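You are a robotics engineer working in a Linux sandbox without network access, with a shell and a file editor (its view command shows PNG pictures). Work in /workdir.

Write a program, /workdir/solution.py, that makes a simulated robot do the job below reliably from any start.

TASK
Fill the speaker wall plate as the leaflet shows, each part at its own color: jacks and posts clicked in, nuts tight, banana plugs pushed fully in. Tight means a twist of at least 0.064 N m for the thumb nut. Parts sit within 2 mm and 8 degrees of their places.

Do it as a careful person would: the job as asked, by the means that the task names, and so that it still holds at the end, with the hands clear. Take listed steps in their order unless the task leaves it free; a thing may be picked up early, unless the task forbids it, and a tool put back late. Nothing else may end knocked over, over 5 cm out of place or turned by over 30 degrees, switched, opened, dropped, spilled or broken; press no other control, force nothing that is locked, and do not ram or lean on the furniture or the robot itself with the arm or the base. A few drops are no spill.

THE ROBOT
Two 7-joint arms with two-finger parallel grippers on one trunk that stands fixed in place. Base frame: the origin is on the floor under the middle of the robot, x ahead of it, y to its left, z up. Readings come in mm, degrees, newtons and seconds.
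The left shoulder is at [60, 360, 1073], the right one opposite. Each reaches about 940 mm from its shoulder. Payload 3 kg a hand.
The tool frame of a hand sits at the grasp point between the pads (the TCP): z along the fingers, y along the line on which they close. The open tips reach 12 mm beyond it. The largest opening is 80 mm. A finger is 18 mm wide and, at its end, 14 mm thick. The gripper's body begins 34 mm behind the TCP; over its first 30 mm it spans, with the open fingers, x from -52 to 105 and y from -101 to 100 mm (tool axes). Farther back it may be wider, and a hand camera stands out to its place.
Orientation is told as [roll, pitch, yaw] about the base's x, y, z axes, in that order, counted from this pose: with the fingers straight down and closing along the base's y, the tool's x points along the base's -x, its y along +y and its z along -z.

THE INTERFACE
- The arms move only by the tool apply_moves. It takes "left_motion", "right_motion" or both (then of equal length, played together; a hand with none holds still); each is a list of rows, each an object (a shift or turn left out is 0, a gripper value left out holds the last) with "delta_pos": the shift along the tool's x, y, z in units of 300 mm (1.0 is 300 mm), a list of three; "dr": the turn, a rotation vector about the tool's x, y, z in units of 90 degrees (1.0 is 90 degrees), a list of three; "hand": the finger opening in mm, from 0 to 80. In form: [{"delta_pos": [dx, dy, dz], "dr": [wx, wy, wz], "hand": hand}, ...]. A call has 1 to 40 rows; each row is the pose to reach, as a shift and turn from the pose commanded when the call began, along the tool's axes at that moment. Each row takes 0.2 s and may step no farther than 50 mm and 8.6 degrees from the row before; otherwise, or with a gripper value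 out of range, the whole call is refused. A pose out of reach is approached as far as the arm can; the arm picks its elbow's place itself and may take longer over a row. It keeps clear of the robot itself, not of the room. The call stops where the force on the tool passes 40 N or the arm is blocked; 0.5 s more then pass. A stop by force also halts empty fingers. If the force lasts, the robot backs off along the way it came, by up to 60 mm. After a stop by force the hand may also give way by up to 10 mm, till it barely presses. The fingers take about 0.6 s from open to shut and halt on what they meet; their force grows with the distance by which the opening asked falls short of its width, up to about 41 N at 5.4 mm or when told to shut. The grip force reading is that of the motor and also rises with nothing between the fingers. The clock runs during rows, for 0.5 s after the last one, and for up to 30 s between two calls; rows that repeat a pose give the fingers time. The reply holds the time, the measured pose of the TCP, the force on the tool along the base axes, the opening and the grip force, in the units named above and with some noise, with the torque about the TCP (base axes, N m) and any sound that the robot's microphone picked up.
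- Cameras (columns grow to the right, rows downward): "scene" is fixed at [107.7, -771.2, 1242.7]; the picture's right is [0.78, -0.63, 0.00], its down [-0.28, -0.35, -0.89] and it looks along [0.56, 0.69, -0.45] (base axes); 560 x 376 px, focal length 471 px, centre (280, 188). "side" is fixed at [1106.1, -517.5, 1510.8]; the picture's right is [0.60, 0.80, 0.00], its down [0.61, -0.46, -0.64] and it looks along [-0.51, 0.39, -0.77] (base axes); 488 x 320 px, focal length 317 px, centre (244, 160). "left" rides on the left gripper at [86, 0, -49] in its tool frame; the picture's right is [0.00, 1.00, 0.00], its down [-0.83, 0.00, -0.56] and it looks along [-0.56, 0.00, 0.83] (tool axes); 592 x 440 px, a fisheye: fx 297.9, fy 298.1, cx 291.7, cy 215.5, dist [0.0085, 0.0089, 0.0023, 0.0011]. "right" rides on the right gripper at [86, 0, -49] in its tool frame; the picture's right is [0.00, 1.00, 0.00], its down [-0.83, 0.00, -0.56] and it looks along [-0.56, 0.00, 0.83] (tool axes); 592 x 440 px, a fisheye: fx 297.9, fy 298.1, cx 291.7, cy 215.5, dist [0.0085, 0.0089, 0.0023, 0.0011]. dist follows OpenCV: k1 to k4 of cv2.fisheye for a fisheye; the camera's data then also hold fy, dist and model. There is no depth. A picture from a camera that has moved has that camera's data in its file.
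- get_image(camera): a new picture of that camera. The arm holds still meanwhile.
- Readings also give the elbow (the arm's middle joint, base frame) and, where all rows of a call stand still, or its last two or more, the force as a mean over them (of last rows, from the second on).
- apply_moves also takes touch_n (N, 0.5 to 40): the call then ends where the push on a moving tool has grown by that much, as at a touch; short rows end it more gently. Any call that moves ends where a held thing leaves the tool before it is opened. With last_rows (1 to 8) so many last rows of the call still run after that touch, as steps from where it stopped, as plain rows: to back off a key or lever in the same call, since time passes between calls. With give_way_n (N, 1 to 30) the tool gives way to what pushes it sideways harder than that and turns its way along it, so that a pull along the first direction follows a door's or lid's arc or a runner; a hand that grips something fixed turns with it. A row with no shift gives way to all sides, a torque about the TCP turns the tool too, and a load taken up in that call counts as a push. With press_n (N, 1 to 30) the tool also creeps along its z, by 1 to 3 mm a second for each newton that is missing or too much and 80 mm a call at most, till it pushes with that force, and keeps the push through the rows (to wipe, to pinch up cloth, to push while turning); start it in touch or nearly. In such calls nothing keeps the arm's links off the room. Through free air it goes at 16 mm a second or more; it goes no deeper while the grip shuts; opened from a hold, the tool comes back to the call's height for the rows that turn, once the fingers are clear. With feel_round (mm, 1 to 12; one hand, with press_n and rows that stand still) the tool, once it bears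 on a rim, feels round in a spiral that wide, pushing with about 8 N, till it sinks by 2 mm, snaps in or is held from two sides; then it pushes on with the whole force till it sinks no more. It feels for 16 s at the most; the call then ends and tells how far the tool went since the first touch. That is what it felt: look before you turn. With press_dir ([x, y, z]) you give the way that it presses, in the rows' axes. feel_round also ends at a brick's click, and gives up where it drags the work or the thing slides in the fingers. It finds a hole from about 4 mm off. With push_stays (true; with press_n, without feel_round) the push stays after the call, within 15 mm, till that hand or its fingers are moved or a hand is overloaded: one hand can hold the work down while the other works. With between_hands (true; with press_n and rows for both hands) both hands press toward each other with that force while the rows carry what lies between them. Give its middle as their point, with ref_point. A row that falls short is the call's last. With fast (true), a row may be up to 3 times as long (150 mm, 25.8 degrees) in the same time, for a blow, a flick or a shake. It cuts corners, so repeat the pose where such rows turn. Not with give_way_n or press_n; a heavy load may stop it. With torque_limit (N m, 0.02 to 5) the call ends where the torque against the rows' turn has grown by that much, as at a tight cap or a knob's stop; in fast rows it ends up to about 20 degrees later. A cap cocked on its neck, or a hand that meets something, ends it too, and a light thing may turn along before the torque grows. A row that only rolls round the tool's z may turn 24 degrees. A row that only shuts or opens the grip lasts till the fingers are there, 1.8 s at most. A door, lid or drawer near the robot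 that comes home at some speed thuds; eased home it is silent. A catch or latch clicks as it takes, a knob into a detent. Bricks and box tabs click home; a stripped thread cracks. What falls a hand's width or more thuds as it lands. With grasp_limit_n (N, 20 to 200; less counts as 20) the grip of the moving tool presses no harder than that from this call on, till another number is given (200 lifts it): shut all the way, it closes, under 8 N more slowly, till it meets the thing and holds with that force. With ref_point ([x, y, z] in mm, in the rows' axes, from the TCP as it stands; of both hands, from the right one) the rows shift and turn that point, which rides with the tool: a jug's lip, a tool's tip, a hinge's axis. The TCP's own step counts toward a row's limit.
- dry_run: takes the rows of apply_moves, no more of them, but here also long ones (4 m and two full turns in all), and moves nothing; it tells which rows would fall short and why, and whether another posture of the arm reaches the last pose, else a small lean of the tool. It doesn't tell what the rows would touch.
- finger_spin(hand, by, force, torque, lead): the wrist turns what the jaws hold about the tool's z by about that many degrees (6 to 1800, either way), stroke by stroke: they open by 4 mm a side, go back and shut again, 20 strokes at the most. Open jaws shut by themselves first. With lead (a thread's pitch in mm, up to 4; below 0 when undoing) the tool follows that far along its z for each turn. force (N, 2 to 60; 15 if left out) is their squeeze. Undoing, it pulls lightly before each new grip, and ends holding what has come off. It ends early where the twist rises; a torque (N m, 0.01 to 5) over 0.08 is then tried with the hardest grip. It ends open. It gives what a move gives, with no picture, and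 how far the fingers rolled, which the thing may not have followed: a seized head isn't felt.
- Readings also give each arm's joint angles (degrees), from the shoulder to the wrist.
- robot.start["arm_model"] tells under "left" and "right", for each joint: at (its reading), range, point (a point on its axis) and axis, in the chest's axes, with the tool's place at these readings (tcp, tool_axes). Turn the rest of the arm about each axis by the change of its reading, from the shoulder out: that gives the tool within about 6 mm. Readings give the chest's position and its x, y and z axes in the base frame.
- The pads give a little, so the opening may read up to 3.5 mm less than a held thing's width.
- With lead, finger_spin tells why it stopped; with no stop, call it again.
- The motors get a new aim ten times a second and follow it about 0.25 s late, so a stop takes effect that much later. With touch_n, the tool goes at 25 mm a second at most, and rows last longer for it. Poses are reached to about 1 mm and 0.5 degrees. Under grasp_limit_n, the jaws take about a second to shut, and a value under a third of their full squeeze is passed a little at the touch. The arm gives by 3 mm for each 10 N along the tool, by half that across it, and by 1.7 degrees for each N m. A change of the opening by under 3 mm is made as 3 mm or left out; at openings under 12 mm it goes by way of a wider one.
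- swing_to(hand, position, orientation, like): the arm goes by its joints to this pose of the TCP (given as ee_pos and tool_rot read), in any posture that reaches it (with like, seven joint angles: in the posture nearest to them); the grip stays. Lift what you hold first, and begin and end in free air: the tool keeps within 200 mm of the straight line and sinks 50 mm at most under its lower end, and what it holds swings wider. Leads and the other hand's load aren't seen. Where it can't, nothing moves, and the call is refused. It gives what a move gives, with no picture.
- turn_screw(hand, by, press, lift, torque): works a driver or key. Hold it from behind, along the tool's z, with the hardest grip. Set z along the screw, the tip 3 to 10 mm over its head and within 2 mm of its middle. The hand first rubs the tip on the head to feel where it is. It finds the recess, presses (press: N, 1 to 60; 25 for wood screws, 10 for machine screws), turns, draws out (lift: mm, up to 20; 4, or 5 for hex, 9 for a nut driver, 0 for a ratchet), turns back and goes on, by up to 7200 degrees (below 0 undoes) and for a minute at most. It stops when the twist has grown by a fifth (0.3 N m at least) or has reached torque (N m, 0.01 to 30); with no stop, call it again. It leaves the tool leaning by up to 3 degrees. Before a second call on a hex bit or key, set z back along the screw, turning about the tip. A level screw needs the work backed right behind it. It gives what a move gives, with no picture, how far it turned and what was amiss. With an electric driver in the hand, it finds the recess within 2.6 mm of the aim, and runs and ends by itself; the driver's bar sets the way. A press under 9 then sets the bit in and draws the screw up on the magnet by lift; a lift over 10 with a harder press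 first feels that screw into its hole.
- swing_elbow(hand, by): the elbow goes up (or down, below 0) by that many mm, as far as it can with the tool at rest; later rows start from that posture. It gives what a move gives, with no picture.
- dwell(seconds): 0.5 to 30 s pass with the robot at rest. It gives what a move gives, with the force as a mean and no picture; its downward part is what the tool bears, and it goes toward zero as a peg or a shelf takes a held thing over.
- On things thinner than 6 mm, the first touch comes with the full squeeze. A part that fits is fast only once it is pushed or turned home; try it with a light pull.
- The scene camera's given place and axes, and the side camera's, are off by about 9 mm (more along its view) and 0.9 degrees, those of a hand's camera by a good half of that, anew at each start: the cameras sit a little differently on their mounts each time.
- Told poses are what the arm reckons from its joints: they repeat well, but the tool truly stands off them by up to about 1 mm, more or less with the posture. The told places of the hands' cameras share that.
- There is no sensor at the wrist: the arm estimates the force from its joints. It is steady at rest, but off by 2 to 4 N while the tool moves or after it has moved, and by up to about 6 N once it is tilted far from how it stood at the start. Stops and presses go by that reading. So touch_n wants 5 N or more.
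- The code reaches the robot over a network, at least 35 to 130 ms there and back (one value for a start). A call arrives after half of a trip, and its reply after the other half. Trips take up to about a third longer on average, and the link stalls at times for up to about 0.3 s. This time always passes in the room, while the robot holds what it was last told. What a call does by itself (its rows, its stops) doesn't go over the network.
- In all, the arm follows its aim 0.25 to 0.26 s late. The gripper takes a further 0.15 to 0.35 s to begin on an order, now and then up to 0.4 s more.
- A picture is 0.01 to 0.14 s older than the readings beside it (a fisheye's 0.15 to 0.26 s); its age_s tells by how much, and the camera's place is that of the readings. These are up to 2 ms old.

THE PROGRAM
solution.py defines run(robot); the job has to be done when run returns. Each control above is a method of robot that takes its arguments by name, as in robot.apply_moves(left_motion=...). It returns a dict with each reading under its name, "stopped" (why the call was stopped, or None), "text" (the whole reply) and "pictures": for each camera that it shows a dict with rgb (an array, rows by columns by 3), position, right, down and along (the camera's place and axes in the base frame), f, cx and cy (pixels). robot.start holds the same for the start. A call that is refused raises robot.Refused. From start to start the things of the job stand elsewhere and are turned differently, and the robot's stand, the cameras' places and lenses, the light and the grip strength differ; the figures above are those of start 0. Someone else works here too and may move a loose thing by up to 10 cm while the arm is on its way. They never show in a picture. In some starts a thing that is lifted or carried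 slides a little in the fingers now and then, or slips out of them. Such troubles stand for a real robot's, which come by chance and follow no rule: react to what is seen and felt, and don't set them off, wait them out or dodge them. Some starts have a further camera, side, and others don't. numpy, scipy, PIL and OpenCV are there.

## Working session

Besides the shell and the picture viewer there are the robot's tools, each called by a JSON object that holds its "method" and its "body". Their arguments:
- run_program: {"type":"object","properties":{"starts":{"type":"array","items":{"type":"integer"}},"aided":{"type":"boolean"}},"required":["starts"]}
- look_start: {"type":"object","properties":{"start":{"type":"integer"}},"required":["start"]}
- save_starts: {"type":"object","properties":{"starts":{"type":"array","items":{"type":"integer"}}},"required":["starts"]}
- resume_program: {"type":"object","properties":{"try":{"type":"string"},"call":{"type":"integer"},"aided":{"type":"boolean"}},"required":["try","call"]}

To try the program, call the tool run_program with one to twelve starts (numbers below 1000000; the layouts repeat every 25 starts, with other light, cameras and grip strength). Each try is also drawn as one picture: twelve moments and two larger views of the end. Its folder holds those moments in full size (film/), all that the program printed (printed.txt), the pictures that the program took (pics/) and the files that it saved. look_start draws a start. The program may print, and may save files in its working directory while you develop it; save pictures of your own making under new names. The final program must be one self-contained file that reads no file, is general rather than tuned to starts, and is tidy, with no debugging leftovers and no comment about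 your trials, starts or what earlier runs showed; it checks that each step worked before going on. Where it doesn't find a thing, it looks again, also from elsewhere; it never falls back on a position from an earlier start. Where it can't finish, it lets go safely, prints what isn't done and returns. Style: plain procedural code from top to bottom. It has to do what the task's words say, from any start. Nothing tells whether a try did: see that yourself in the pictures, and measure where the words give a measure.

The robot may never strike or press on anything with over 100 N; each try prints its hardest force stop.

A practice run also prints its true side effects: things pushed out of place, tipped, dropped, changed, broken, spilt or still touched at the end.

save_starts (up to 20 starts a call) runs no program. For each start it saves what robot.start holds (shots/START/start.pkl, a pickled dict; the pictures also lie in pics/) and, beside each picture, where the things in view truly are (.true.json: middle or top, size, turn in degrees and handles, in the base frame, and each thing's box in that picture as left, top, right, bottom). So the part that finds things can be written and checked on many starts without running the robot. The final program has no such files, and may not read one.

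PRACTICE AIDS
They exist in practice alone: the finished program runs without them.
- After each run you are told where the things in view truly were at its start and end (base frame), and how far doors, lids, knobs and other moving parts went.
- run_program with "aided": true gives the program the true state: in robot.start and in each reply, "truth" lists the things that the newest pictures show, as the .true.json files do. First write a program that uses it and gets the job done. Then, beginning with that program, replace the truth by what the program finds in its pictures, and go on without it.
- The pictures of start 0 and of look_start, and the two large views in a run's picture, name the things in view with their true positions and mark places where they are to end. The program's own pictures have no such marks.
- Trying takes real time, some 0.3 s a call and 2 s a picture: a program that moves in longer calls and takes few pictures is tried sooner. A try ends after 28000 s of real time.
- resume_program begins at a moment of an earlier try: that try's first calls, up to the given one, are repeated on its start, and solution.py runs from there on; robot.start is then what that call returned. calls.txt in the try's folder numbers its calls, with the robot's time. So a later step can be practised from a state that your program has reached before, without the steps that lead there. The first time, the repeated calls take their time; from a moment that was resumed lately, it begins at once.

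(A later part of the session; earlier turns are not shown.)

View /workdir/v/a.png

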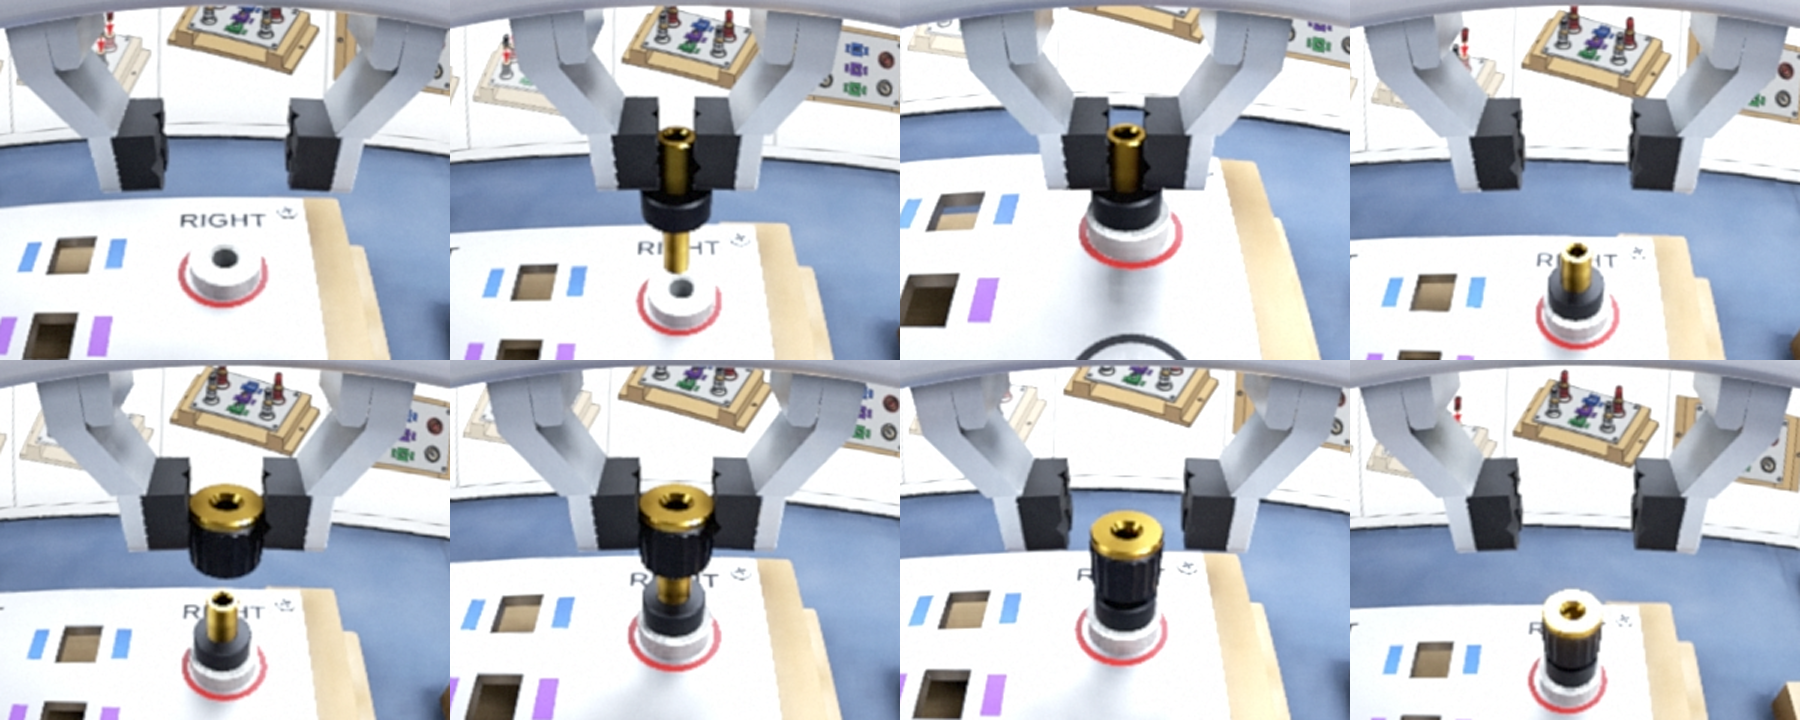

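```bash
cd /workdir; ls; ls dev runs; cat dev/base1.py; cat dev/e5.py
```

```text
dev
mont.py
pics
runs
shots
solution.py
start0
up.py
v
dev:
ba.py
ba2.py
ba8.pkl
base0.py
base1.py
cam.py
e1.py
e2.py
e3.py
e4.py
e5.py
edgefit.py
fitfix.py
fitparts.py
vs.py

runs:
003_start4
004_start8
005_start8
006_start8
007_start8
008_start22
import math, time, pickle
import numpy as np
import cv2
from scipy.spatial.transform import Rotation as Rot
np.set_printoptions(precision=1,suppress=True,linewidth=200)
DOWN=np.diag([-1.,1.,-1.])
class S: pass
def rot(rpy): return Rot.from_euler('xyz',rpy,degrees=True).as_matrix()@DOWN
def pose(h): return np.array(S.r[h+'_ee_pos'],float), rot(S.r[h+'_tool_rot'])
KNOWN=('clock','left_','right_','chest','left joints','right joints')
def log(tag,h,p=None,R=None):
    q,Q=pose(h)
    extra=[l for l in S.r['text'].split('\n') if not l.startswith(KNOWN)]
    e='' if p is None else 'err %s %s'%(q-p,Rot.from_matrix(Q@R.T).as_rotvec(degrees=True))
    print(S.n,tag,h[0],q,e,'F',S.r[h+'_contact_force'],'Tz',S.r[h+'_torque'][2],'o',S.r[h+'_opening'],S.r[h+'_grasp_force'],'t',S.r['clock'],'rt %.0f'%(time.time()-S.t0),extra or '',file=S.f,flush=True)
def rows_to(h,p,R,hand=None,step=45,turn=8,hold=0):
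    p0,R0=S.cmd[h]
    d=R0.T@(np.asarray(p,float)-p0); w=Rot.from_matrix(R0.T@R).as_rotvec(degrees=True)
    n=max(1,int(np.ceil(max(np.linalg.norm(d)/step,np.linalg.norm(w)/turn))))
    rows=[]
    for i in list(range(1,n+1))+[n]*hold:
        r={'delta_pos':(d*i/n/300).tolist(),'dr':(w*i/n/90).tolist()}
        if hand is not None: r['hand']=float(hand)
        rows.append(r)
    return rows
def go(h,p,R=None,hand=None,step=45,turn=8,hold=0,tag='go',**kw):
    R=S.cmd[h][1] if R is None else R; p=np.array(p,float)
    S.r=S.robot.apply_moves(**{h+'_motion':rows_to(h,p,R,hand,step,turn,hold)},**kw); S.n+=1
    S.cmd[h]=(p,R)
    log(tag,h,p,R)
    if S.r['stopped'] or 'press_n' in kw: S.cmd[h]=pose(h)
    return S.r
def rel(h,d,**kw): return go(h,S.cmd[h][0]+d,**kw)
def grip(h,w,**kw): return rel(h,[0,0,0],hand=w,tag='grip',**kw)
def call(name,h,**kw):
    S.r=getattr(S.robot,name)(hand=h,**kw); S.n+=1; log(name,h); S.cmd[h]=pose(h)
def shot(h,name=None):
    r=S.robot.get_image(camera=h); S.n+=1
    p=dict(r['pictures'][h]); p['cam']=h
    p['last']={k:v for k,v in S.r.items() if k not in('pictures','text')}
    S.shots.append(p); pickle.dump(S.shots,open('shots.pkl','wb'))
    return p
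def init(robot):
    S.robot=robot; S.r=robot.start; S.shots=[]; S.n=0; S.t0=time.time(); S.f=open('log.txt','w')
    S.cmd={h:pose(h) for h in('left','right')}
def frame(x,z):
    x=np.array(x,float);z=np.array(z,float);return np.stack([x,np.cross(z,x),z],1)
def fine(h,p,R=None,n=3,**kw):
    R=S.cmd[h][1] if R is None else R; p=np.array(p,float)
    go(h,p,R,**kw)
    for _ in range(n):
        q,Q=pose(h)
        if np.linalg.norm(q-p)<.25:break
        S.cmd[h]=(q,Q); go(h,p,R,tag=' fine')
    S.cmd[h]=pose(h)[0],R
def sync(h): S.cmd[h]=pose(h)[0],S.cmd[h][1]
def run(robot):
    init(robot); L,R='left','right'; D=rot([0,0,0])
    go(L,[400,350,1000],D)
    H=np.array([686+24,-190-52,784.5])
    B=np.array([567,-68,740.])
    go(R,B+[0,0,90],D,hand=34); go(R,B+[0,0,19.5],step=20,hold=1); grip(R,0,grasp_limit_n=20)
    rel(R,[0,0,70]); go(R,H+[0,0,30],hold=1)
    go(R,H+[1.5,1,21],hold=1); rel(R,[0,0,0],hold=2,press_n=8,feel_round=3,tag='feel'); grip(R,30); rel(R,[0,0,40],hold=1); S.cmd[R]=pose(R)[0],D; shot(R)
    P=np.array([675,37,740.])
    go(R,P+[0,0,100],D,hand=20); go(R,P+[0,0,43],step=20,hold=1); grip(R,0,grasp_limit_n=200); rel(R,[0,0,30],step=15); rel(R,[0,0,40]); go(R,H+[0,0,65],hold=1); shot(R)
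    go(R,H+[1.2,-1,53],hold=1); rel(R,[0,0,0],hold=2,press_n=20,feel_round=3,tag='feel'); shot(R)
    grip(R,26); rel(R,[0,0,40],hold=1); S.cmd[R]=pose(R)[0],D; shot(R)
    N=np.array([512,-320,740.])
    go(R,N+[0,0,110],D,hand=30); go(R,N+[0,0,18],step=20,hold=1); grip(R,0,grasp_limit_n=20); rel(R,[0,0,90]); go(R,H+[0,0,65],hold=1); shot(R)
    go(R,H+[0,0,53]); go(R,H+[0,0,30],step=2,touch_n=6,tag='touch'); shot(R)
    call('finger_spin',R,by=720,force=15,torque=.08,lead=1.0); shot(R)
    if 'twist' not in S.r['text']: call('finger_spin',R,by=720,force=15,torque=.08,lead=1.0)
    rel(R,[0,0,30],hold=1); shot(R)
    go(R,[600,-250,880],D,hold=1)
    for d in [[0,.3,0]]*5+[[0,-.3,0]]*6+[[.3,0,0]]*5+[[-.3,0,0]]*6: rel(R,d)
```

View /workdir/start0/pics/000_scene.png

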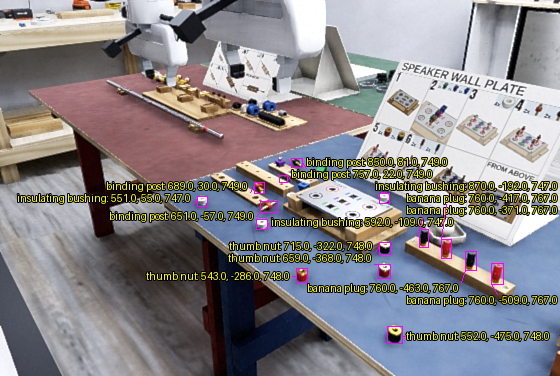

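```bash
cd /workdir; cat dev/cam.py dev/vs.py dev/ba.py dev/ba2.py; cat runs/008_start22/log.txt | cut -c1-260; ls runs/008_start22 runs/008_start22/pics | head -50
```

```text
import numpy as np, cv2, json, pickle
def project(p, P):
    P=np.asarray(P,float); d=P-np.asarray(p['position'])
    x=d@np.asarray(p['right']); y=d@np.asarray(p['down']); z=d@np.asarray(p['along'])
    if 'dist' in p:
        r=np.hypot(x,y)+1e-9; t=np.arctan2(r,z); k=p['dist']; t2=t*t
        td=t*(1+t2*(k[0]+t2*(k[1]+t2*(k[2]+t2*k[3]))))
        return np.stack([p['cx']+p['f']*td*x/r, p['cy']+p['fy']*td*y/r],-1)
    return np.stack([p['cx']+p['f']*x/z,p['cy']+p['f']*y/z],-1)
def topdown(p,x0,x1,y0,y1,z,s):
    xs=np.arange(x1,x0,-1/s); ys=np.arange(y1,y0,-1/s)
    X,Y=np.meshgrid(xs,ys,indexing='ij')
    uv=project(p,np.stack([X,Y,np.full_like(X,z)],-1)).astype(np.float32)
    return cv2.remap(np.ascontiguousarray(p['rgb']),uv[...,0]-.5,uv[...,1]-.5,cv2.INTER_CUBIC)
def grid(im,x1,y1,s,step=50,ox=0,oy=0):
    im=im.copy()
    for x in range(int(x1//step*step),-2000,-step):
        r=int((x1-x)*s)
        if r>=im.shape[0]:break
        im[r,::4]=(255,255,0); cv2.putText(im,str(x),(2,r-2),0,.4,(255,255,0))
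    for y in range(int(y1//step*step),-2000,-step):
        c=int((y1-y)*s)
        if c>=im.shape[1]:break
        im[::4,c]=(255,255,0); cv2.putText(im,str(y),(c+2,12),0,.4,(255,255,0))
    return im
def save(f,im): cv2.imwrite(f,np.ascontiguousarray(im[...,::-1]))
import sys; sys.path.insert(0,'/workdir/dev')
from cam import *
import glob
d=sorted(glob.glob('/workdir/runs/*'))[-1] if len(sys.argv)<2 or sys.argv[1]=='-' else sys.argv[1]
sh=pickle.load(open(d+'/shots.pkl','rb'))
ims=[]
for s in sh:
    im=s['rgb']
    im=np.rot90(im,2)[10:250,146:446] if 'dist' in s else cv2.resize(im,(357,240))[:,28:328]
    ims.append(cv2.resize((255*(im/255.)**.8).astype(np.uint8),None,fx=1.5,fy=1.5,interpolation=cv2.INTER_CUBIC))
while len(ims)%4: ims.append(ims[0]*0)
save('/workdir/v/a.png',np.vstack([np.hstack(ims[i:i+4]) for i in range(0,len(ims),4)]))
print(open(d+'/log.txt').read())
import sys; sys.path.insert(0,'/workdir/dev')
from cam import *
from scipy.spatial.transform import Rotation as Rot
from scipy.optimize import least_squares
from scipy import ndimage as ndi
sh=pickle.load(open('/workdir/runs/005_start8/shots.pkl','rb'))
def corr(p,x):
    A=np.stack([p['right'],p['down'],p['along']],1)
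    q=dict(p); q['position']=np.asarray(p['position'])+A@x[:3]
    B=A@Rot.from_rotvec(x[3:6],degrees=True).as_matrix()
    q['right'],q['down'],q['along']=B.T
    return q
if __name__=='__main__':
    ims=[grid(topdown(s,420,570,-190,10,781,3),570,10,3,25) for s in [sh[i] for i in (0,2,3,4,6,10)]]
    L=cv2.resize(np.rot90(sh[16]['rgb'],2)[165:285,185:365],None,fx=5,fy=5,interpolation=cv2.INTER_CUBIC)
    L2=cv2.resize(np.rot90(sh[13]['rgb'],2)[145:265,120:300],None,fx=5,fy=5,interpolation=cv2.INTER_CUBIC)
    save('/workdir/v/a.png',np.vstack([np.hstack(ims[:3]),np.hstack(ims[3:]),np.hstack([L,L2])]))
from ba import *
def model(g):
    a,b,r1,r2,c,d,e,f=g
    P=[];N=[]
    t=np.arange(24)*np.pi/12; u=np.stack([np.cos(t),np.sin(t)],1)
    for sx in(-1,1):
        for sy in(-1,1):
            for r,s in((r1,-1),(r2,1)):
                P.append([sx*a,sy*b]+u*r);N.append(u*s)
    for x in(-c,0,c):
        for sy in(-1,1):
            for s in(-1,1):
                for k in np.linspace(-.7,.7,6): P.append([[x+k*e,sy*d+s*f]]);N.append([[0,s]])
                for k in (-.4,0,.4): P.append([[x+s*e,sy*d+k*f]]);N.append([[s,0]])
    P=np.vstack(P);N=np.vstack(N)
    return np.c_[P,np.zeros(len(P))],np.c_[N,np.zeros(len(P))]
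def world(P,w,pt=True):
    return P@Rot.from_euler('z',w[3],degrees=True).as_matrix().T+(w[:3] if pt else 0)
def measure(p,P,N,rng):
    uv=project(p,P); t3=np.cross(N,[0,0,1]); tg=project(p,P+.1*t3)-uv; n=np.stack([tg[:,1],-tg[:,0]],1); n/=np.linalg.norm(n,axis=1)[:,None]
    n*=np.sign(((project(p,P+.1*N)-uv)*n).sum(1))[:,None]
    ts=np.arange(-rng,rng+.01,.25)
    g=p.setdefault('g',cv2.GaussianBlur(p['rgb'].min(2).astype(np.float32),(0,0),.7))
    q=uv[:,None]+ts[None,:,None]*n[:,None]
    prof=cv2.remap(g,(q[...,0]-.5).astype(np.float32),(q[...,1]-.5).astype(np.float32),cv2.INTER_CUBIC)
    d=ndi.gaussian_filter1d(prof,2,axis=1,order=1,mode='nearest')*4
    k=d.argmax(1); ok=(k>0)&(k<len(ts)-1)&(d.max(1)>8); k=np.clip(k,1,len(ts)-2); i=np.arange(len(k))
    off=ts[k]+.25*.5*(d[i,k-1]-d[i,k+1])/(d[i,k-1]-2*d[i,k]+d[i,k+1]-1e-9)
    return uv+off[:,None]*n,n,ok
g0=np.array([25.5,56,13,15,35.5,17.3,7.5,3.1])
w0=np.array([487,-85,782,0.])
views=[(0,i) for i in range(12)]+[(1,i) for i in range(18,24)]
he=np.zeros((2,6)); pv=np.zeros((len(views),6))
# coarse: shift by template match
P,N=model(g0)
obs=[]
for k,(h,i) in enumerate(views):
    p=sh[i]; best=None
    gi=cv2.GaussianBlur(p['rgb'].min(2).astype(np.float32),(0,0),1.5)
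    for dx in np.arange(-14,14.1,1):
        for dy in np.arange(-14,14.1,1):
            W=world(P,w0+[dx,dy,0,0])
            a=project(p,W+1.5*N).astype(np.float32);b=project(p,W-1*N).astype(np.float32)
            s=(cv2.remap(gi,a[None,:,0],a[None,:,1],1)-cv2.remap(gi,b[None,:,0],b[None,:,1],1)).mean()
            if best is None or s>best[0]:best=(s,dx,dy)
    x=np.zeros(6); w=w0+[best[1],best[2],0,0]
    for rng in(6,4,3,2,2):
        u,n,ok=measure(corr(p,x),world(P,w),N,rng)
        r=least_squares(lambda x:((project(corr(p,x),world(P,w))-u)*n).sum(1)[ok],x,loss='cauchy',f_scale=.7); x=r.x
    obs.append((u,n,ok)); print(i,ok.sum(),np.std(r.fun).round(2),end='; ')
def res(x,free):
    g=x[:8];w=x[8:12];he=x[12:24].reshape(2,6);pv=x[24:].reshape(-1,6) if free else np.zeros((len(views),6))
    W=world(model(g)[0],w);o=[]
    for k,(h,i) in enumerate(views):
        u,n,ok=obs[k]
        o.append(((project(corr(corr(sh[i],he[h]),pv[k]),W)-u)*n).sum(1)[ok])
    if free:o.append((pv/[.3,.3,.3,.07,.07,.07]).ravel()*.5)
    return np.concatenate(o)
x=np.r_[g0,w0,np.zeros(12)]
r=least_squares(res,x,args=(0,),loss='soft_l1',f_scale=.5)
np.set_printoptions(precision=2,suppress=True,linewidth=150)
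print('\nrigid',r.x[:8],r.x[8:12],r.x[12:24],np.std(r.fun))
r=least_squares(res,np.r_[r.x,pv.ravel()],args=(1,),loss='soft_l1',f_scale=.5)
print('free',r.x[:8],r.x[8:12],r.x[12:24],np.std(r.fun));print(r.x[24:].reshape(-1,6))
pickle.dump((r.x,views),open('/workdir/dev/ba8.pkl','wb'))
1 go l [399.3 350.3 999.8] err [-0.7  0.3 -0.2] [-0.1 -0.1  0.1] F [-0.6, 1.7, 0.1] Tz -0.16 o 80.0 0.0 t 1.9 rt 2 
2 go r [567.6 -68.3 830.1] err [ 0.6 -0.3  0.1] [ 0.  -0.1  0.1] F [1.3, 1.0, -0.8] Tz -0.06 o 33.8 0.1 t 4.7 rt 5 
3 go r [566.9 -68.  759.4] err [-0.1  0.  -0.1] [ 0.  -0.1  0.1] F [0.1, 0.6, -0.5] Tz -0.08 o 33.8 0.2 t 6.2 rt 7 
4 grip r [567.4 -68.3 759.4] err [ 0.4 -0.3 -0.1] [ 0.  -0.1  0.1] F [0.7, 1.2, 0.1] Tz -0.07 o 21.2 18.6 t 8.5 rt 12 
5 go r [566.8 -68.3 829.7] err [-0.2 -0.3  0.2] [0.  0.  0.1] F [1.1, 0.6, 0.0] Tz 0.04 o 21.2 18.6 t 9.5 rt 14 
6 go r [ 710.2 -242.6  814.6] err [ 0.2 -0.6  0.1] [ 0.  -0.1  0.1] F [-0.5, -0.1, -1.1] Tz -0.01 o 21.2 17.8 t 11.6 rt 18 
7 go r [ 711.2 -241.1  805.8] err [-0.3 -0.1  0.3] [ 0.  -0.1  0.1] F [1.2, 0.1, 0.4] Tz 0.04 o 21.2 18.4 t 12.5 rt 21 
8 feel r [ 707.4 -242.6  797.9] err [-4.1 -1.6 -7.6] [ 0.1 -0.5 -0.3] F [0.4, -0.3, 1.6] Tz -0.04 o 21.0 18.9 t 28.2 rt 59 ['the right tool went since the first touch: [-4.1, -1.6, -6.6]', 'stopped in row 3 (right hand): it sank and bears again, or is held fro
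9 grip r [ 707.4 -242.5  797.8] err [ 0.   0.1 -0.1] [0. 0. 0.] F [-0.1, -0.3, 0.7] Tz -0.04 o 29.8 0.0 t 29.4 rt 61 
10 go r [ 707.4 -243.2  837.9] err [ 0.  -0.6  0. ] [-0.   0.  -0.1] F [0.3, 0.1, -0.5] Tz 0.03 o 29.8 0.1 t 30.3 rt 62 
12 go r [677.3  37.1 839.9] err [ 2.3  0.1 -0.1] [-0.  -0.5 -0.5] F [0.1, 0.2, -0.5] Tz 0.05 o 19.9 0.0 t 32.3 rt 67 
13 go r [677.3  37.5 782.7] err [ 2.3  0.5 -0.3] [ 0.2 -0.5 -0.4] F [-0.4, 0.9, 0.5] Tz 0.05 o 19.9 0.0 t 33.7 rt 69 
14 grip r [677.4  37.3 784. ] err [2.4 0.3 1. ] [ 0.2 -0.5 -0.4] F [1.3, -0.5, 2.3] Tz 0.01 o 8.2 38.8 t 34.8 rt 72 
15 go r [676.7  37.2 812.6] err [ 1.7  0.2 -0.4] [ 0.2 -0.4 -0.4] F [1.4, -0.7, -0.7] Tz 0.03 o 8.2 38.6 t 35.8 rt 75 
16 go r [676.7  37.6 851.9] err [ 1.7  0.6 -1.1] [ 0.2 -0.4 -0.4] F [1.1, 1.0, -0.6] Tz 0.01 o 8.2 39.0 t 36.5 rt 77 
17 go r [ 709.7 -242.4  849.2] err [-0.3 -0.4 -0.3] [ 0.2 -0.5 -0.4] F [-0.3, 1.4, -0.4] Tz 0.02 o 8.2 39.0 t 38.6 rt 83 
19 go r [ 711.  -242.5  837.5] err [-0.2  0.5  0. ] [ 0.2 -0.5 -0.4] F [0.5, -0.2, -0.1] Tz 0.01 o 8.2 38.9 t 39.6 rt 88 
20 feel r [ 711.5 -240.4  814.7] err [  0.3   2.6 -22.8] [-1.3 -0.3 -0.2] F [1.1, -0.2, 2.2] Tz -0.07 o 8.2 39.0 t 51.6 rt 137 ['the right tool went since the first touch: [-0.2, 2.4, -0.4]', 'stopped in row 3 (right hand): it sank and bears again, or is held 
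22 grip r [ 712.  -240.4  813.2] err [ 0.5  0.  -1.5] [0. 0. 0.] F [0.2, 0.5, -0.8] Tz -0.01 o 26.2 0.1 t 52.8 rt 142 
23 go r [ 712.2 -240.5  853.9] err [ 0.7 -0.1 -0.8] [ 0.1 -0.  -0.1] F [0.0, 0.0, 0.3] Tz 0.05 o 26.2 0.1 t 53.8 rt 144 
25 go r [ 512.5 -318.8  851.5] err [0.5 1.2 1.5] [-1.2 -0.3 -0.3] F [-0.3, 0.8, -0.7] Tz 0.05 o 30.2 0.0 t 56.1 rt 148 
26 go r [ 512.5 -320.8  759. ] err [ 0.5 -0.8  1. ] [-1.2 -0.3 -0.2] F [0.3, 0.4, -1.2] Tz -0.06 o 30.2 0.1 t 58.6 rt 152 
27 grip r [ 512.2 -321.1  759. ] err [ 0.2 -1.1  1. ] [-1.2 -0.3 -0.2] F [-0.4, 0.0, -0.6] Tz -0.06 o 17.0 19.2 t 60.2 rt 155 
28 go r [ 511.5 -319.4  848.9] err [-0.5  0.6  0.9] [-1.2 -0.3 -0.3] F [0.6, 1.1, -2.4] Tz 0.08 o 17.0 19.2 t 61.1 rt 158 
29 go r [ 710.1 -242.1  849.8] err [ 0.1 -0.1  0.3] [-1.3 -0.3 -0.2] F [1.1, 1.3, -0.9] Tz -0.02 o 17.0 18.8 t 62.9 rt 163 
31 go r [ 710.3 -242.3  838.4] err [ 0.3 -0.3  0.9] [-1.3 -0.3 -0.2] F [-0.7, 0.1, 0.0] Tz -0.01 o 17.0 19.1 t 63.7 rt 166 
32 touch r [ 710.8 -242.1  833.8] err [ 0.8 -0.1 19.3] [-1.3 -0.3 -0.2] F [0.7, -0.2, -0.1] Tz 0.01 o 17.0 19.3 t 65.3 rt 171 ["stopped in row 5 (right hand): the force on the tool changed by as much as was asked; the commanded pose now lies on the row's line,
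34 finger_spin r [ 709.8 -243.   832.9]  F [0.6, 0.8, -0.3] Tz -0.05 o 27.7 0.1 t 120.1 rt 267 ['fingers rolled: 720.0', 'strokes: 6']
36 finger_spin r [ 708.9 -242.8  833.3]  F [0.7, 0.0, 0.5] Tz -0.04 o 27.7 0.1 t 169.8 rt 366 ['fingers rolled: 720.0', 'strokes: 6']
37 go r [ 709.  -242.9  863. ] err [ 0.1 -0.1 -0.3] [0. 0. 0.] F [2.1, 0.7, -1.5] Tz 0.09 o 27.7 0.0 t 170.7 rt 367 
39 go r [ 599.4 -250.   879.6] err [-0.6  0.  -0.4] [ 0.1 -0.1  0.2] F [1.2, 0.9, -0.3] Tz 0.06 o 27.7 0.0 t 172.1 rt 371 
40 go r [ 599.6 -249.8  879.5] err [-0.4 -0.1 -0.5] [0.  0.  0.2] F [1.1, 1.0, -0.2] Tz 0.07 o 27.7 0.1 t 172.9 rt 372 
41 go r [ 599.6 -249.8  879.5] err [-0.4 -0.4 -0.5] [0.  0.  0.2] F [1.1, 0.8, -0.1] Tz 0.06 o 27.7 0.1 t 173.6 rt 373 
42 go r [ 600.2 -248.9  879.5] err [ 0.2  0.2 -0.5] [0.  0.  0.2] F [1.3, 1.7, -0.3] Tz 0.04 o 27.7 0.1 t 174.3 rt 374 
43 go r [ 600.1 -249.   879.5] err [ 0.1 -0.2 -0.5] [0.  0.  0.2] F [1.3, 1.3, -0.5] Tz 0.04 o 27.7 0.3 t 175.1 rt 375 
44 go r [ 600.2 -248.9  879.5] err [ 0.2 -0.4 -0.5] [0.  0.  0.2] F [1.4, 1.4, -0.5] Tz 0.03 o 27.7 0.0 t 175.8 rt 375 
45 go r [ 600.1 -248.9  879.5] err [ 0.1 -0.1 -0.5] [0.  0.  0.2] F [1.1, 1.4, -0.3] Tz 0.04 o 27.7 0.1 t 176.6 rt 376 
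46 go r [ 600.1 -248.9  879.5] err [ 0.1  0.2 -0.5] [0.  0.  0.2] F [1.2, 1.5, -0.5] Tz 0.04 o 27.7 0.1 t 177.3 rt 377 
47 go r [ 600.1 -249.   879.5] err [ 0.1  0.4 -0.5] [0.  0.  0.2] F [1.3, 1.6, -0.3] Tz 0.04 o 27.7 0.1 t 178.1 rt 378 
48 go r [ 599.6 -249.9  879.5] err [-0.4 -0.2 -0.5] [0.  0.  0.2] F [-0.1, 1.0, -0.8] Tz 0.01 o 27.7 0.1 t 178.8 rt 379 
49 go r [ 599.7 -249.9  879.5] err [-0.3  0.1 -0.5] [0.  0.  0.2] F [-0.1, 0.9, -0.9] Tz 0.01 o 27.7 0.1 t 179.6 rt 380 
50 go r [ 599.6 -249.9  879.5] err [-0.4  0.4 -0.5] [0.  0.  0.2] F [-0.1, 0.8, -0.9] Tz 0.01 o 27.7 0.2 t 180.3 rt 381 
51 go r [ 600.7 -250.5  879.7] err [ 0.4 -0.2 -0.3] [0.  0.  0.2] F [0.0, 0.4, 0.6] Tz -0.02 o 27.7 0.1 t 181.0 rt 382 
52 go r [ 600.6 -250.4  879.7] err [ 0.  -0.1 -0.3] [0.  0.  0.2] F [-0.3, 0.5, 0.6] Tz -0.02 o 27.7 0.2 t 181.8 rt 383 
53 go r [ 600.6 -250.4  879.7] err [-0.3 -0.1 -0.3] [0.  0.  0.2] F [-0.4, 0.6, 0.5] Tz -0.03 o 27.7 0.1 t 182.5 rt 383 
54 go r [ 600.6 -250.4  879.7] err [-0.6 -0.1 -0.3] [0.  0.  0.2] F [-0.5, 0.5, 0.6] Tz -0.03 o 27.7 0.0 t 183.3 rt 385 
55 go r [ 601.7 -249.8  879.4] err [ 0.2  0.5 -0.6] [0.  0.  0.2] F [1.0, 0.1, 0.1] Tz -0.05 o 27.7 0.0 t 184.0 rt 385 
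56 go r [ 601.7 -249.8  879.5] err [ 0.5  0.5 -0.5] [0.  0.  0.2] F [0.9, 0.0, 0.3] Tz -0.05 o 27.7 0.1 t 184.8 rt 386 
57 go r [ 600.9 -250.2  879.6] err [ 0.   0.1 -0.4] [0.  0.  0.2] F [0.8, 0.2, -0.5] Tz -0.07 o 27.7 0.0 t 185.5 rt 387 
58 go r [ 600.9 -250.2  879.5] err [ 0.3  0.1 -0.5] [0.  0.  0.2] F [0.8, 0.1, -0.3] Tz -0.06 o 27.7 0.0 t 186.2 rt 388 
59 go r [ 600.9 -250.2  879.6] err [ 0.6  0.1 -0.4] [0.  0.  0.2] F [0.9, 0.2, -0.5] Tz -0.06 o 27.7 0.0 t 187.0 rt 389 
60 go r [ 600.3 -249.6  879.5] err [ 0.3  0.7 -0.5] [0.  0.  0.2] F [1.1, 0.5, -0.6] Tz -0.02 o 27.7 0.0 t 187.7 rt 390 
61 go r [ 599.7 -250.7  879.4] err [ 0.  -0.4 -0.6] [0.  0.  0.2] F [1.0, 0.8, -1.3] Tz 0.0 o 27.7 0.1 t 188.5 rt 390 
runs/008_start22:
calls.txt
film
film.png
log.txt
pics
printed.txt
shots.pkl
solution.py

runs/008_start22/pics:
000_left.json
000_left.png
000_right.json
000_right.png
000_scene.json
000_scene.png
000_side.json
000_side.png
014_right.json
014_right.png
022_right.json
022_right.png
027_right.json
027_right.png
030_right.json
030_right.png
037_right.json
037_right.png
041_right.json
041_right.png
044_right.json
044_right.png
048_right.json
048_right.png
```

```bash
cd /workdir; cat dev/edgefit.py dev/fitfix.py dev/fitparts.py; cat up.py mont.py; ls v
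```

```text
from fitfix import *
np.set_printoptions(precision=2,suppress=True,linewidth=170)
# primitives: ('box',c,h) ('cyl',c(x,y),z0,z1,r) ('ring',c,z,r) ('rect',c,z,hx,hy)
def edges(shape,eye,n=8):
    P=[];T=[]
    k=np.linspace(-.85,.85,n)
    for s in shape:
        if s[0]=='box':
            c,h=np.array(s[1],float),np.array(s[2],float)
            for a in range(3):
                b,d=(a+1)%3,(a+2)%3
                for i in(-1,1):
                    for j in(-1,1):
                        q=np.zeros((n,3));q[:,a]=k*h[a];q[:,b]=i*h[b];q[:,d]=j*h[d]
                        P.append(q+c);T.append(np.tile(np.eye(3)[a],(n,1)))
        elif s[0]=='rect':
            _,c,z,hx,hy=s
            for i in(-1,1):
                P.append(np.c_[c[0]+k*hx,np.full(n,c[1]+i*hy),np.full(n,z)]);T.append(np.tile([1,0,0],(n,1)))
                P.append(np.c_[np.full(n,c[0]+i*hx),c[1]+k*hy,np.full(n,z)]);T.append(np.tile([0,1,0],(n,1)))
        else:
            c=s[1]; r=s[-1]; t=np.arange(3*n)*2*np.pi/(3*n)
            for z in s[2:-1]:
                P.append(np.c_[c[0]+r*np.cos(t),c[1]+r*np.sin(t),np.full(3*n,z)]);T.append(np.c_[-np.sin(t),np.cos(t),0*t])
            if s[0]=='cyl':
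                e=eye[:2]-c; a=np.arctan2(e[1],e[0]); b=np.arccos(min(1,r/np.hypot(*e)))
                for i in(-1,1):
                    P.append(np.c_[np.full(n,c[0]+r*np.cos(a+i*b)),np.full(n,c[1]+r*np.sin(a+i*b)),(s[2]+s[3])/2+k*(s[3]-s[2])/2]);T.append(np.tile([0,0,1],(n,1)))
    return np.vstack(P),np.vstack(T).astype(float)
def blocked(P,eye,shape,eps=.15):
    d=eye-P; out=np.zeros(len(P),bool); d=np.where(abs(d)<1e-9,1e-9,d)
    for s in shape:
        if s[0]=='box':
            c,h=np.array(s[1]),np.array(s[2])-eps
            a=(c-h-P)/d;b=(c+h-P)/d
            lo=np.minimum(a,b).max(1);hi=np.maximum(a,b).min(1)
        elif s[0]=='cyl':
            a=(s[2]+eps-P[:,2])/d[:,2];b=(s[3]-eps-P[:,2])/d[:,2]
            q=P[:,:2]-s[1];A=(d[:,:2]**2).sum(1);B=(q*d[:,:2]).sum(1);C=(q*q).sum(1)-(s[4]-eps)**2
            D=B*B-A*C;rt=np.sqrt(np.maximum(D,0))
            lo=np.maximum(np.minimum(a,b),(-B-rt)/A);hi=np.where(D>0,np.minimum(np.maximum(a,b),(-B+rt)/A),-1)
        else: continue
        out|=(hi>np.maximum(lo,0))&(lo<1)
    return out
def meas(p,W,T,rng):
    uv=project(p,W); tg=project(p,W+.1*T)-uv; n=np.stack([tg[:,1],-tg[:,0]],1); n/=np.linalg.norm(n,axis=1)[:,None]+1e-9
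    ts=np.arange(-rng-1,rng+1.01,.25)
    if 'c' not in p:p['c']=cv2.GaussianBlur(np.sqrt(p['rgb'].astype(np.float32)*255+500),(0,0),.6)
    q=uv[:,None]+ts[None,:,None]*n[:,None]
    prof=cv2.remap(p['c'],(q[...,0]-.5).astype(np.float32),(q[...,1]-.5).astype(np.float32),cv2.INTER_CUBIC)
    d=np.linalg.norm(ndi.gaussian_filter1d(prof,2,axis=1,order=1,mode='nearest')*4,axis=2)
    k=(d*np.exp(-.5*(ts/rng)**2)).argmax(1); i=np.arange(len(k)); k=np.clip(k,1,len(ts)-2)
    for _ in range(3): k=np.clip(k+(d[i,k+1]>d[i,k])*1-(d[i,k-1]>d[i,k])*1,1,len(ts)-2)
    ok=(k>1)&(k<len(ts)-2)&(d[i,k]>5)&(uv[:,0]>5)&(uv[:,0]<587)&(uv[:,1]>5)&(uv[:,1]<295)
    off=ts[k]+.25*np.clip(.5*(d[i,k-1]-d[i,k+1])/(d[i,k-1]-2*d[i,k]+d[i,k+1]-1e-9),-1,1)
    return uv+off[:,None]*n,n,ok
def fit(f,x,vs,occ=[],rngs=(6,5,4,3,2,2),n=8,show=None,prior=.05,zoom=4):
    x=np.array(x,float); x0=x.copy()
    for rng in rngs:
        sh,p,R=f(x); ob=[]
        for v in vs:
            e=(v['position']-p)@R; P,T=edges(sh,e,n); W=P@R.T+p
            vis=~blocked(P,e,sh)&~blocked(W,v['position'],occ)
            u,nn,ok=meas(v,W,T@R.T,rng); ob.append((u,nn,ok&vis,vis))
        def res(x):
            sh,p,R=f(x);o=[(x-x0)*prior]
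            for v,(u,nn,ok,_) in zip(vs,ob):
                P,_=edges(sh,(v['position']-p)@R,n); o.append(((project(v,P@R.T+p)-u)*nn).sum(1)[ok])
            return np.concatenate(o)
        r=least_squares(res,x,loss='cauchy',f_scale=rng/4); x=r.x
    ims=[]
    sh,p,R=f(x)
    for v,o in zip(vs,ob):
        P,_=edges(sh,(v['position']-p)@R,n); uv=project(v,P@R.T+p)[o[3]]
        c=(uv.min(0)+uv.max(0))/2; s=min(6,300/(np.ptp(uv,axis=0).max()+10))
        M=np.array([[s,0,150-s*(c[0]-.5)],[0,s,150-s*(c[1]-.5)]])
        im=cv2.warpAffine((255*(v['rgb']/255.)**.75).astype(np.uint8),M,(300,300),flags=cv2.INTER_CUBIC)
        for q in uv: cv2.circle(im,tuple(np.round((q-c)*s+150).astype(int)),1,(255,255,0),-1)
        ims.append(im[::-1,::-1])
    return x,ims
def sheet(rows,f='/workdir/v/a.png',w=6):
    ims=[i for r in rows for i in r]
    while len(ims)%w: ims.append(np.zeros_like(ims[0]))
    save(f,np.vstack([np.hstack(ims[i:i+w]) for i in range(0,len(ims),w)]))
I=np.eye(3);O=np.zeros(3)
if __name__=='__main__':
    rows=[]
    def rack(n,holes):
        def f(x):
            cx,cy,hx,hy,h,pitch=x[:6]
            s=[('box',(cx,cy,h/2),(hx,hy,h/2))]
            for k in range(n):
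                c=(cx,cy+(k-(n-1)/2)*pitch)
                s.append(('ring',c,h,x[6]) if holes=='r' else ('rect',c,h,x[6],x[7]))
            return s,O,I
        return f
    vs=[V[i] for i in(24,25,26,27,41,43)]
    for nm,f,x in (('bush',rack(4,'r'),[-86,250,16,94,10,46,7.5]),('post',rack(4,'r'),[-11,250,16,94,22,46,4.4]),('jack',rack(3,'s'),[60,230,18,72,15,46,9,8])):
        x,im=fit(f,x,vs,rngs=(8,6,5,4,3,2,2),n=12);print(nm,x);rows.append(im[:3])
    vs=[V[i] for i in(1,8,11,38,39,40)]
    x,im=fit(lambda x:([('box',(x[0],x[1],x[4]/2),(x[2],x[3],x[4]/2))],O,I),[24,-250,16,94,22],vs,rngs=(8,6,5,4,3,2,2),n=12);print('plug',x);rows.append(im[3:])
    def cradle(x):
        s=[('box',(0,0,x[2]/2),(x[0],x[1],x[2]/2)),('box',(0,0,44.5-x[9]/2),(x[7],x[8],x[9]/2))]
        for i in(-1,1): s.append(('box',(0,i*(x[4]+x[5])/2,(x[2]+x[6])/2),(x[3],(x[5]-x[4])/2,(x[6]-x[2])/2)))
        for i in(-1,0,1): s.append(('rect',(33*i,0),44.5,x[10],x[11]))
        for i in(-1,1):
            for j in(-1,1): s.append(('ring',(24*i,52*j),44.5,x[12]))
        return s,O,I
    x,im=fit(cradle,[65,113,10,65,68,97,40,57,81,4,8.4,7.6,7.3],[V[i] for i in(1,6,8,10,11,38,0,2,3,4,5,9)],rngs=(8,6,5,4,3,2,2),n=12);print('cradle',x);rows.append(im[:6])
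    sheet(rows)
from ba import *
x,views=pickle.load(open('ba8.pkl','rb'))
he=x[12:24].reshape(2,6)
sh4=pickle.load(open('/workdir/runs/004_start8/shots.pkl','rb'))
def loc(p,h):
    q=corr(p,he[h]); q['position']=q['position']-[486,-90,740]; return q
V=[loc(s,0) for s in sh[:18]]+[loc(s,1) for s in sh[18:]]+[loc(s,0) for s in sh4[:9]]+[loc(s,1) for s in sh4[9:]]
if __name__=='__main__':
    a=grid(topdown(V[25],-130,130,60,380,12,3),130,380,3,20)
    b=grid(topdown(V[26],-130,130,60,380,12,3),130,380,3,20)
    c=grid(topdown(V[1],-100,200,-380,-60,12,3),200,-60,3,20)
    d=grid(topdown(V[1],-100,200,-160,160,12,3),200,160,3,20)
    save('/workdir/v/a.png',np.vstack([np.hstack([a,b]),np.hstack([d,c])]))
from edgefit import *
FIX=[('box',(-86.5,250,4.5),(16,95,4.5)),('box',(-11.5,250,10),(16,95,10)),('box',(62.3,230,6),(18,74,6)),('box',(24,-250,10),(16,95,10)),('box',(0,0,5),(62,115,5)),('box',(0,0,19),(62,98,19)),('box',(0,0,41),(53,81,3.5))]
def E(*a): return Rot.from_euler('xyz',a,degrees=True).as_matrix()
rows=[]
def near(p,k=6):
    o=[]
    for i,v in enumerate(V):
        uv=project(v,np.array(p,float)); d=np.linalg.norm(v['position']-p)
        if 30<uv[0]<560 and 20<uv[1]<285 and not blocked(np.array([p],float),v['position'],FIX)[0]:o.append((d,i))
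    return [V[i] for d,i in sorted(o)[:k]]
def lying(yaw,pitch,roll): return E(0,0,yaw)@E(0,90-pitch,0)@E(0,0,roll)
def post(x):
    return [('cyl',(0,0),-x[6],0,x[7]),('cyl',(0,0),0,x[8],x[9]),('cyl',(0,0),x[8],x[10],x[11])],x[:3],lying(x[3],x[4],0)
for p,yaw in(([-72,139,8.5],19),([14,219,8.5],74),([15,317,8.5],86),([-45,350,8.5],190)):
    x,im=fit(post,p+[yaw,0,0,21,3.2,8,8.5,24,4],near(p),FIX);print('post',x);rows.append(im[:3])
def bush(x): return [('cyl',(0,0),0,x[3],x[4]),('cyl',(0,0),x[3],x[5],x[6]),('ring',(0,0),x[5],x[7])],np.array([x[0],x[1],0]),I
for p in([133,133,7],[197,277,7]):
    x,im=fit(bush,p+[7,6.5,14,10.5,3.7],near(p),FIX);print('bush',x);rows.append(im[:3])
def nut(x): return [('cyl',(0,0),0,x[3],x[4]),('ring',(0,0),x[3],x[5])],np.array([x[0],x[1],0]),I
for p in([-35,-281,8],[-44,-352,8]):
    x,im=fit(nut,p+[17,8.5,3.5],near(p),FIX);print('nut',x);rows.append(im[:3])
def plug(x): return [('cyl',(0,0),20,x[3],x[4]),('cyl',(0,0),x[3],x[5],x[6])],np.array([x[0],x[1],0]),I
for p in([24,-227,40],[24,-273,40]):
    x,im=fit(plug,p+[25,5,52,6.2],near(p),FIX);print('plug',x);rows.append(im[:3])
def jack(x):
    s=[('box',(0,0,-x[6]/2),(x[7],x[8],x[6]/2)),('box',(0,0,x[9]/2),(x[10],x[11],x[9]/2)),('cyl',(0,0),x[9],x[12],x[13])]
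    return s,x[:3],lying(x[3],x[4],x[5])
for p,yaw in(([97,211,10],0),([135,291,10],65)):
    x,im=fit(jack,p+[yaw,7,0,20,8,8,8,10,10,14,3],near(p),FIX,rngs=(12,10,8,8,6,5,4,3,2,2));print('jack',x);rows.append(im[:6])
def jack2(x):
    s=[('box',(0,0,x[3]/2),(x[4],x[5],x[3]/2)),('box',(0,0,(x[3]+x[6])/2),(x[7],x[8],(x[6]-x[3])/2))]
    return s,np.array([x[0],x[1],0]),E(0,0,x[2])
p=[79,108,20]
x,im=fit(jack2,p[:2]+[-18,20,8,7.2,28,10.5,9.5],near(p),FIX,rngs=(12,10,8,8,6,5,4,3,2,2));print('jack',x);rows.append(im[:6])
sheet(rows)
import sys
from PIL import Image
# usage: up.py in out scale [l t r b]
im=Image.open(sys.argv[1]).convert('RGB')
s=float(sys.argv[3])
if len(sys.argv)>4:
    im=im.crop(tuple(int(a) for a in sys.argv[4:8]))
im.resize((int(im.width*s),int(im.height*s)),Image.BICUBIC).save(sys.argv[2])
import sys
from PIL import Image, ImageDraw
# usage: mont.py out cols scale files...
out=sys.argv[1]; cols=int(sys.argv[2]); s=float(sys.argv[3]); fs=sys.argv[4:]
ims=[Image.open(f).convert('RGB') for f in fs]
ims=[i.resize((int(i.width*s),int(i.height*s)),Image.BICUBIC) for i in ims]
w=max(i.width for i in ims); h=max(i.height for i in ims)
M=Image.new('RGB',(w*cols,h*((len(ims)+cols-1)//cols)))
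for k,i in enumerate(ims):
    M.paste(i,((k%cols)*w,(k//cols)*h)); ImageDraw.Draw(M).text(((k%cols)*w+3,(k//cols)*h+3),fs[k][-40:],fill=(255,255,0))
M.save(out)
a.png
b.png
```

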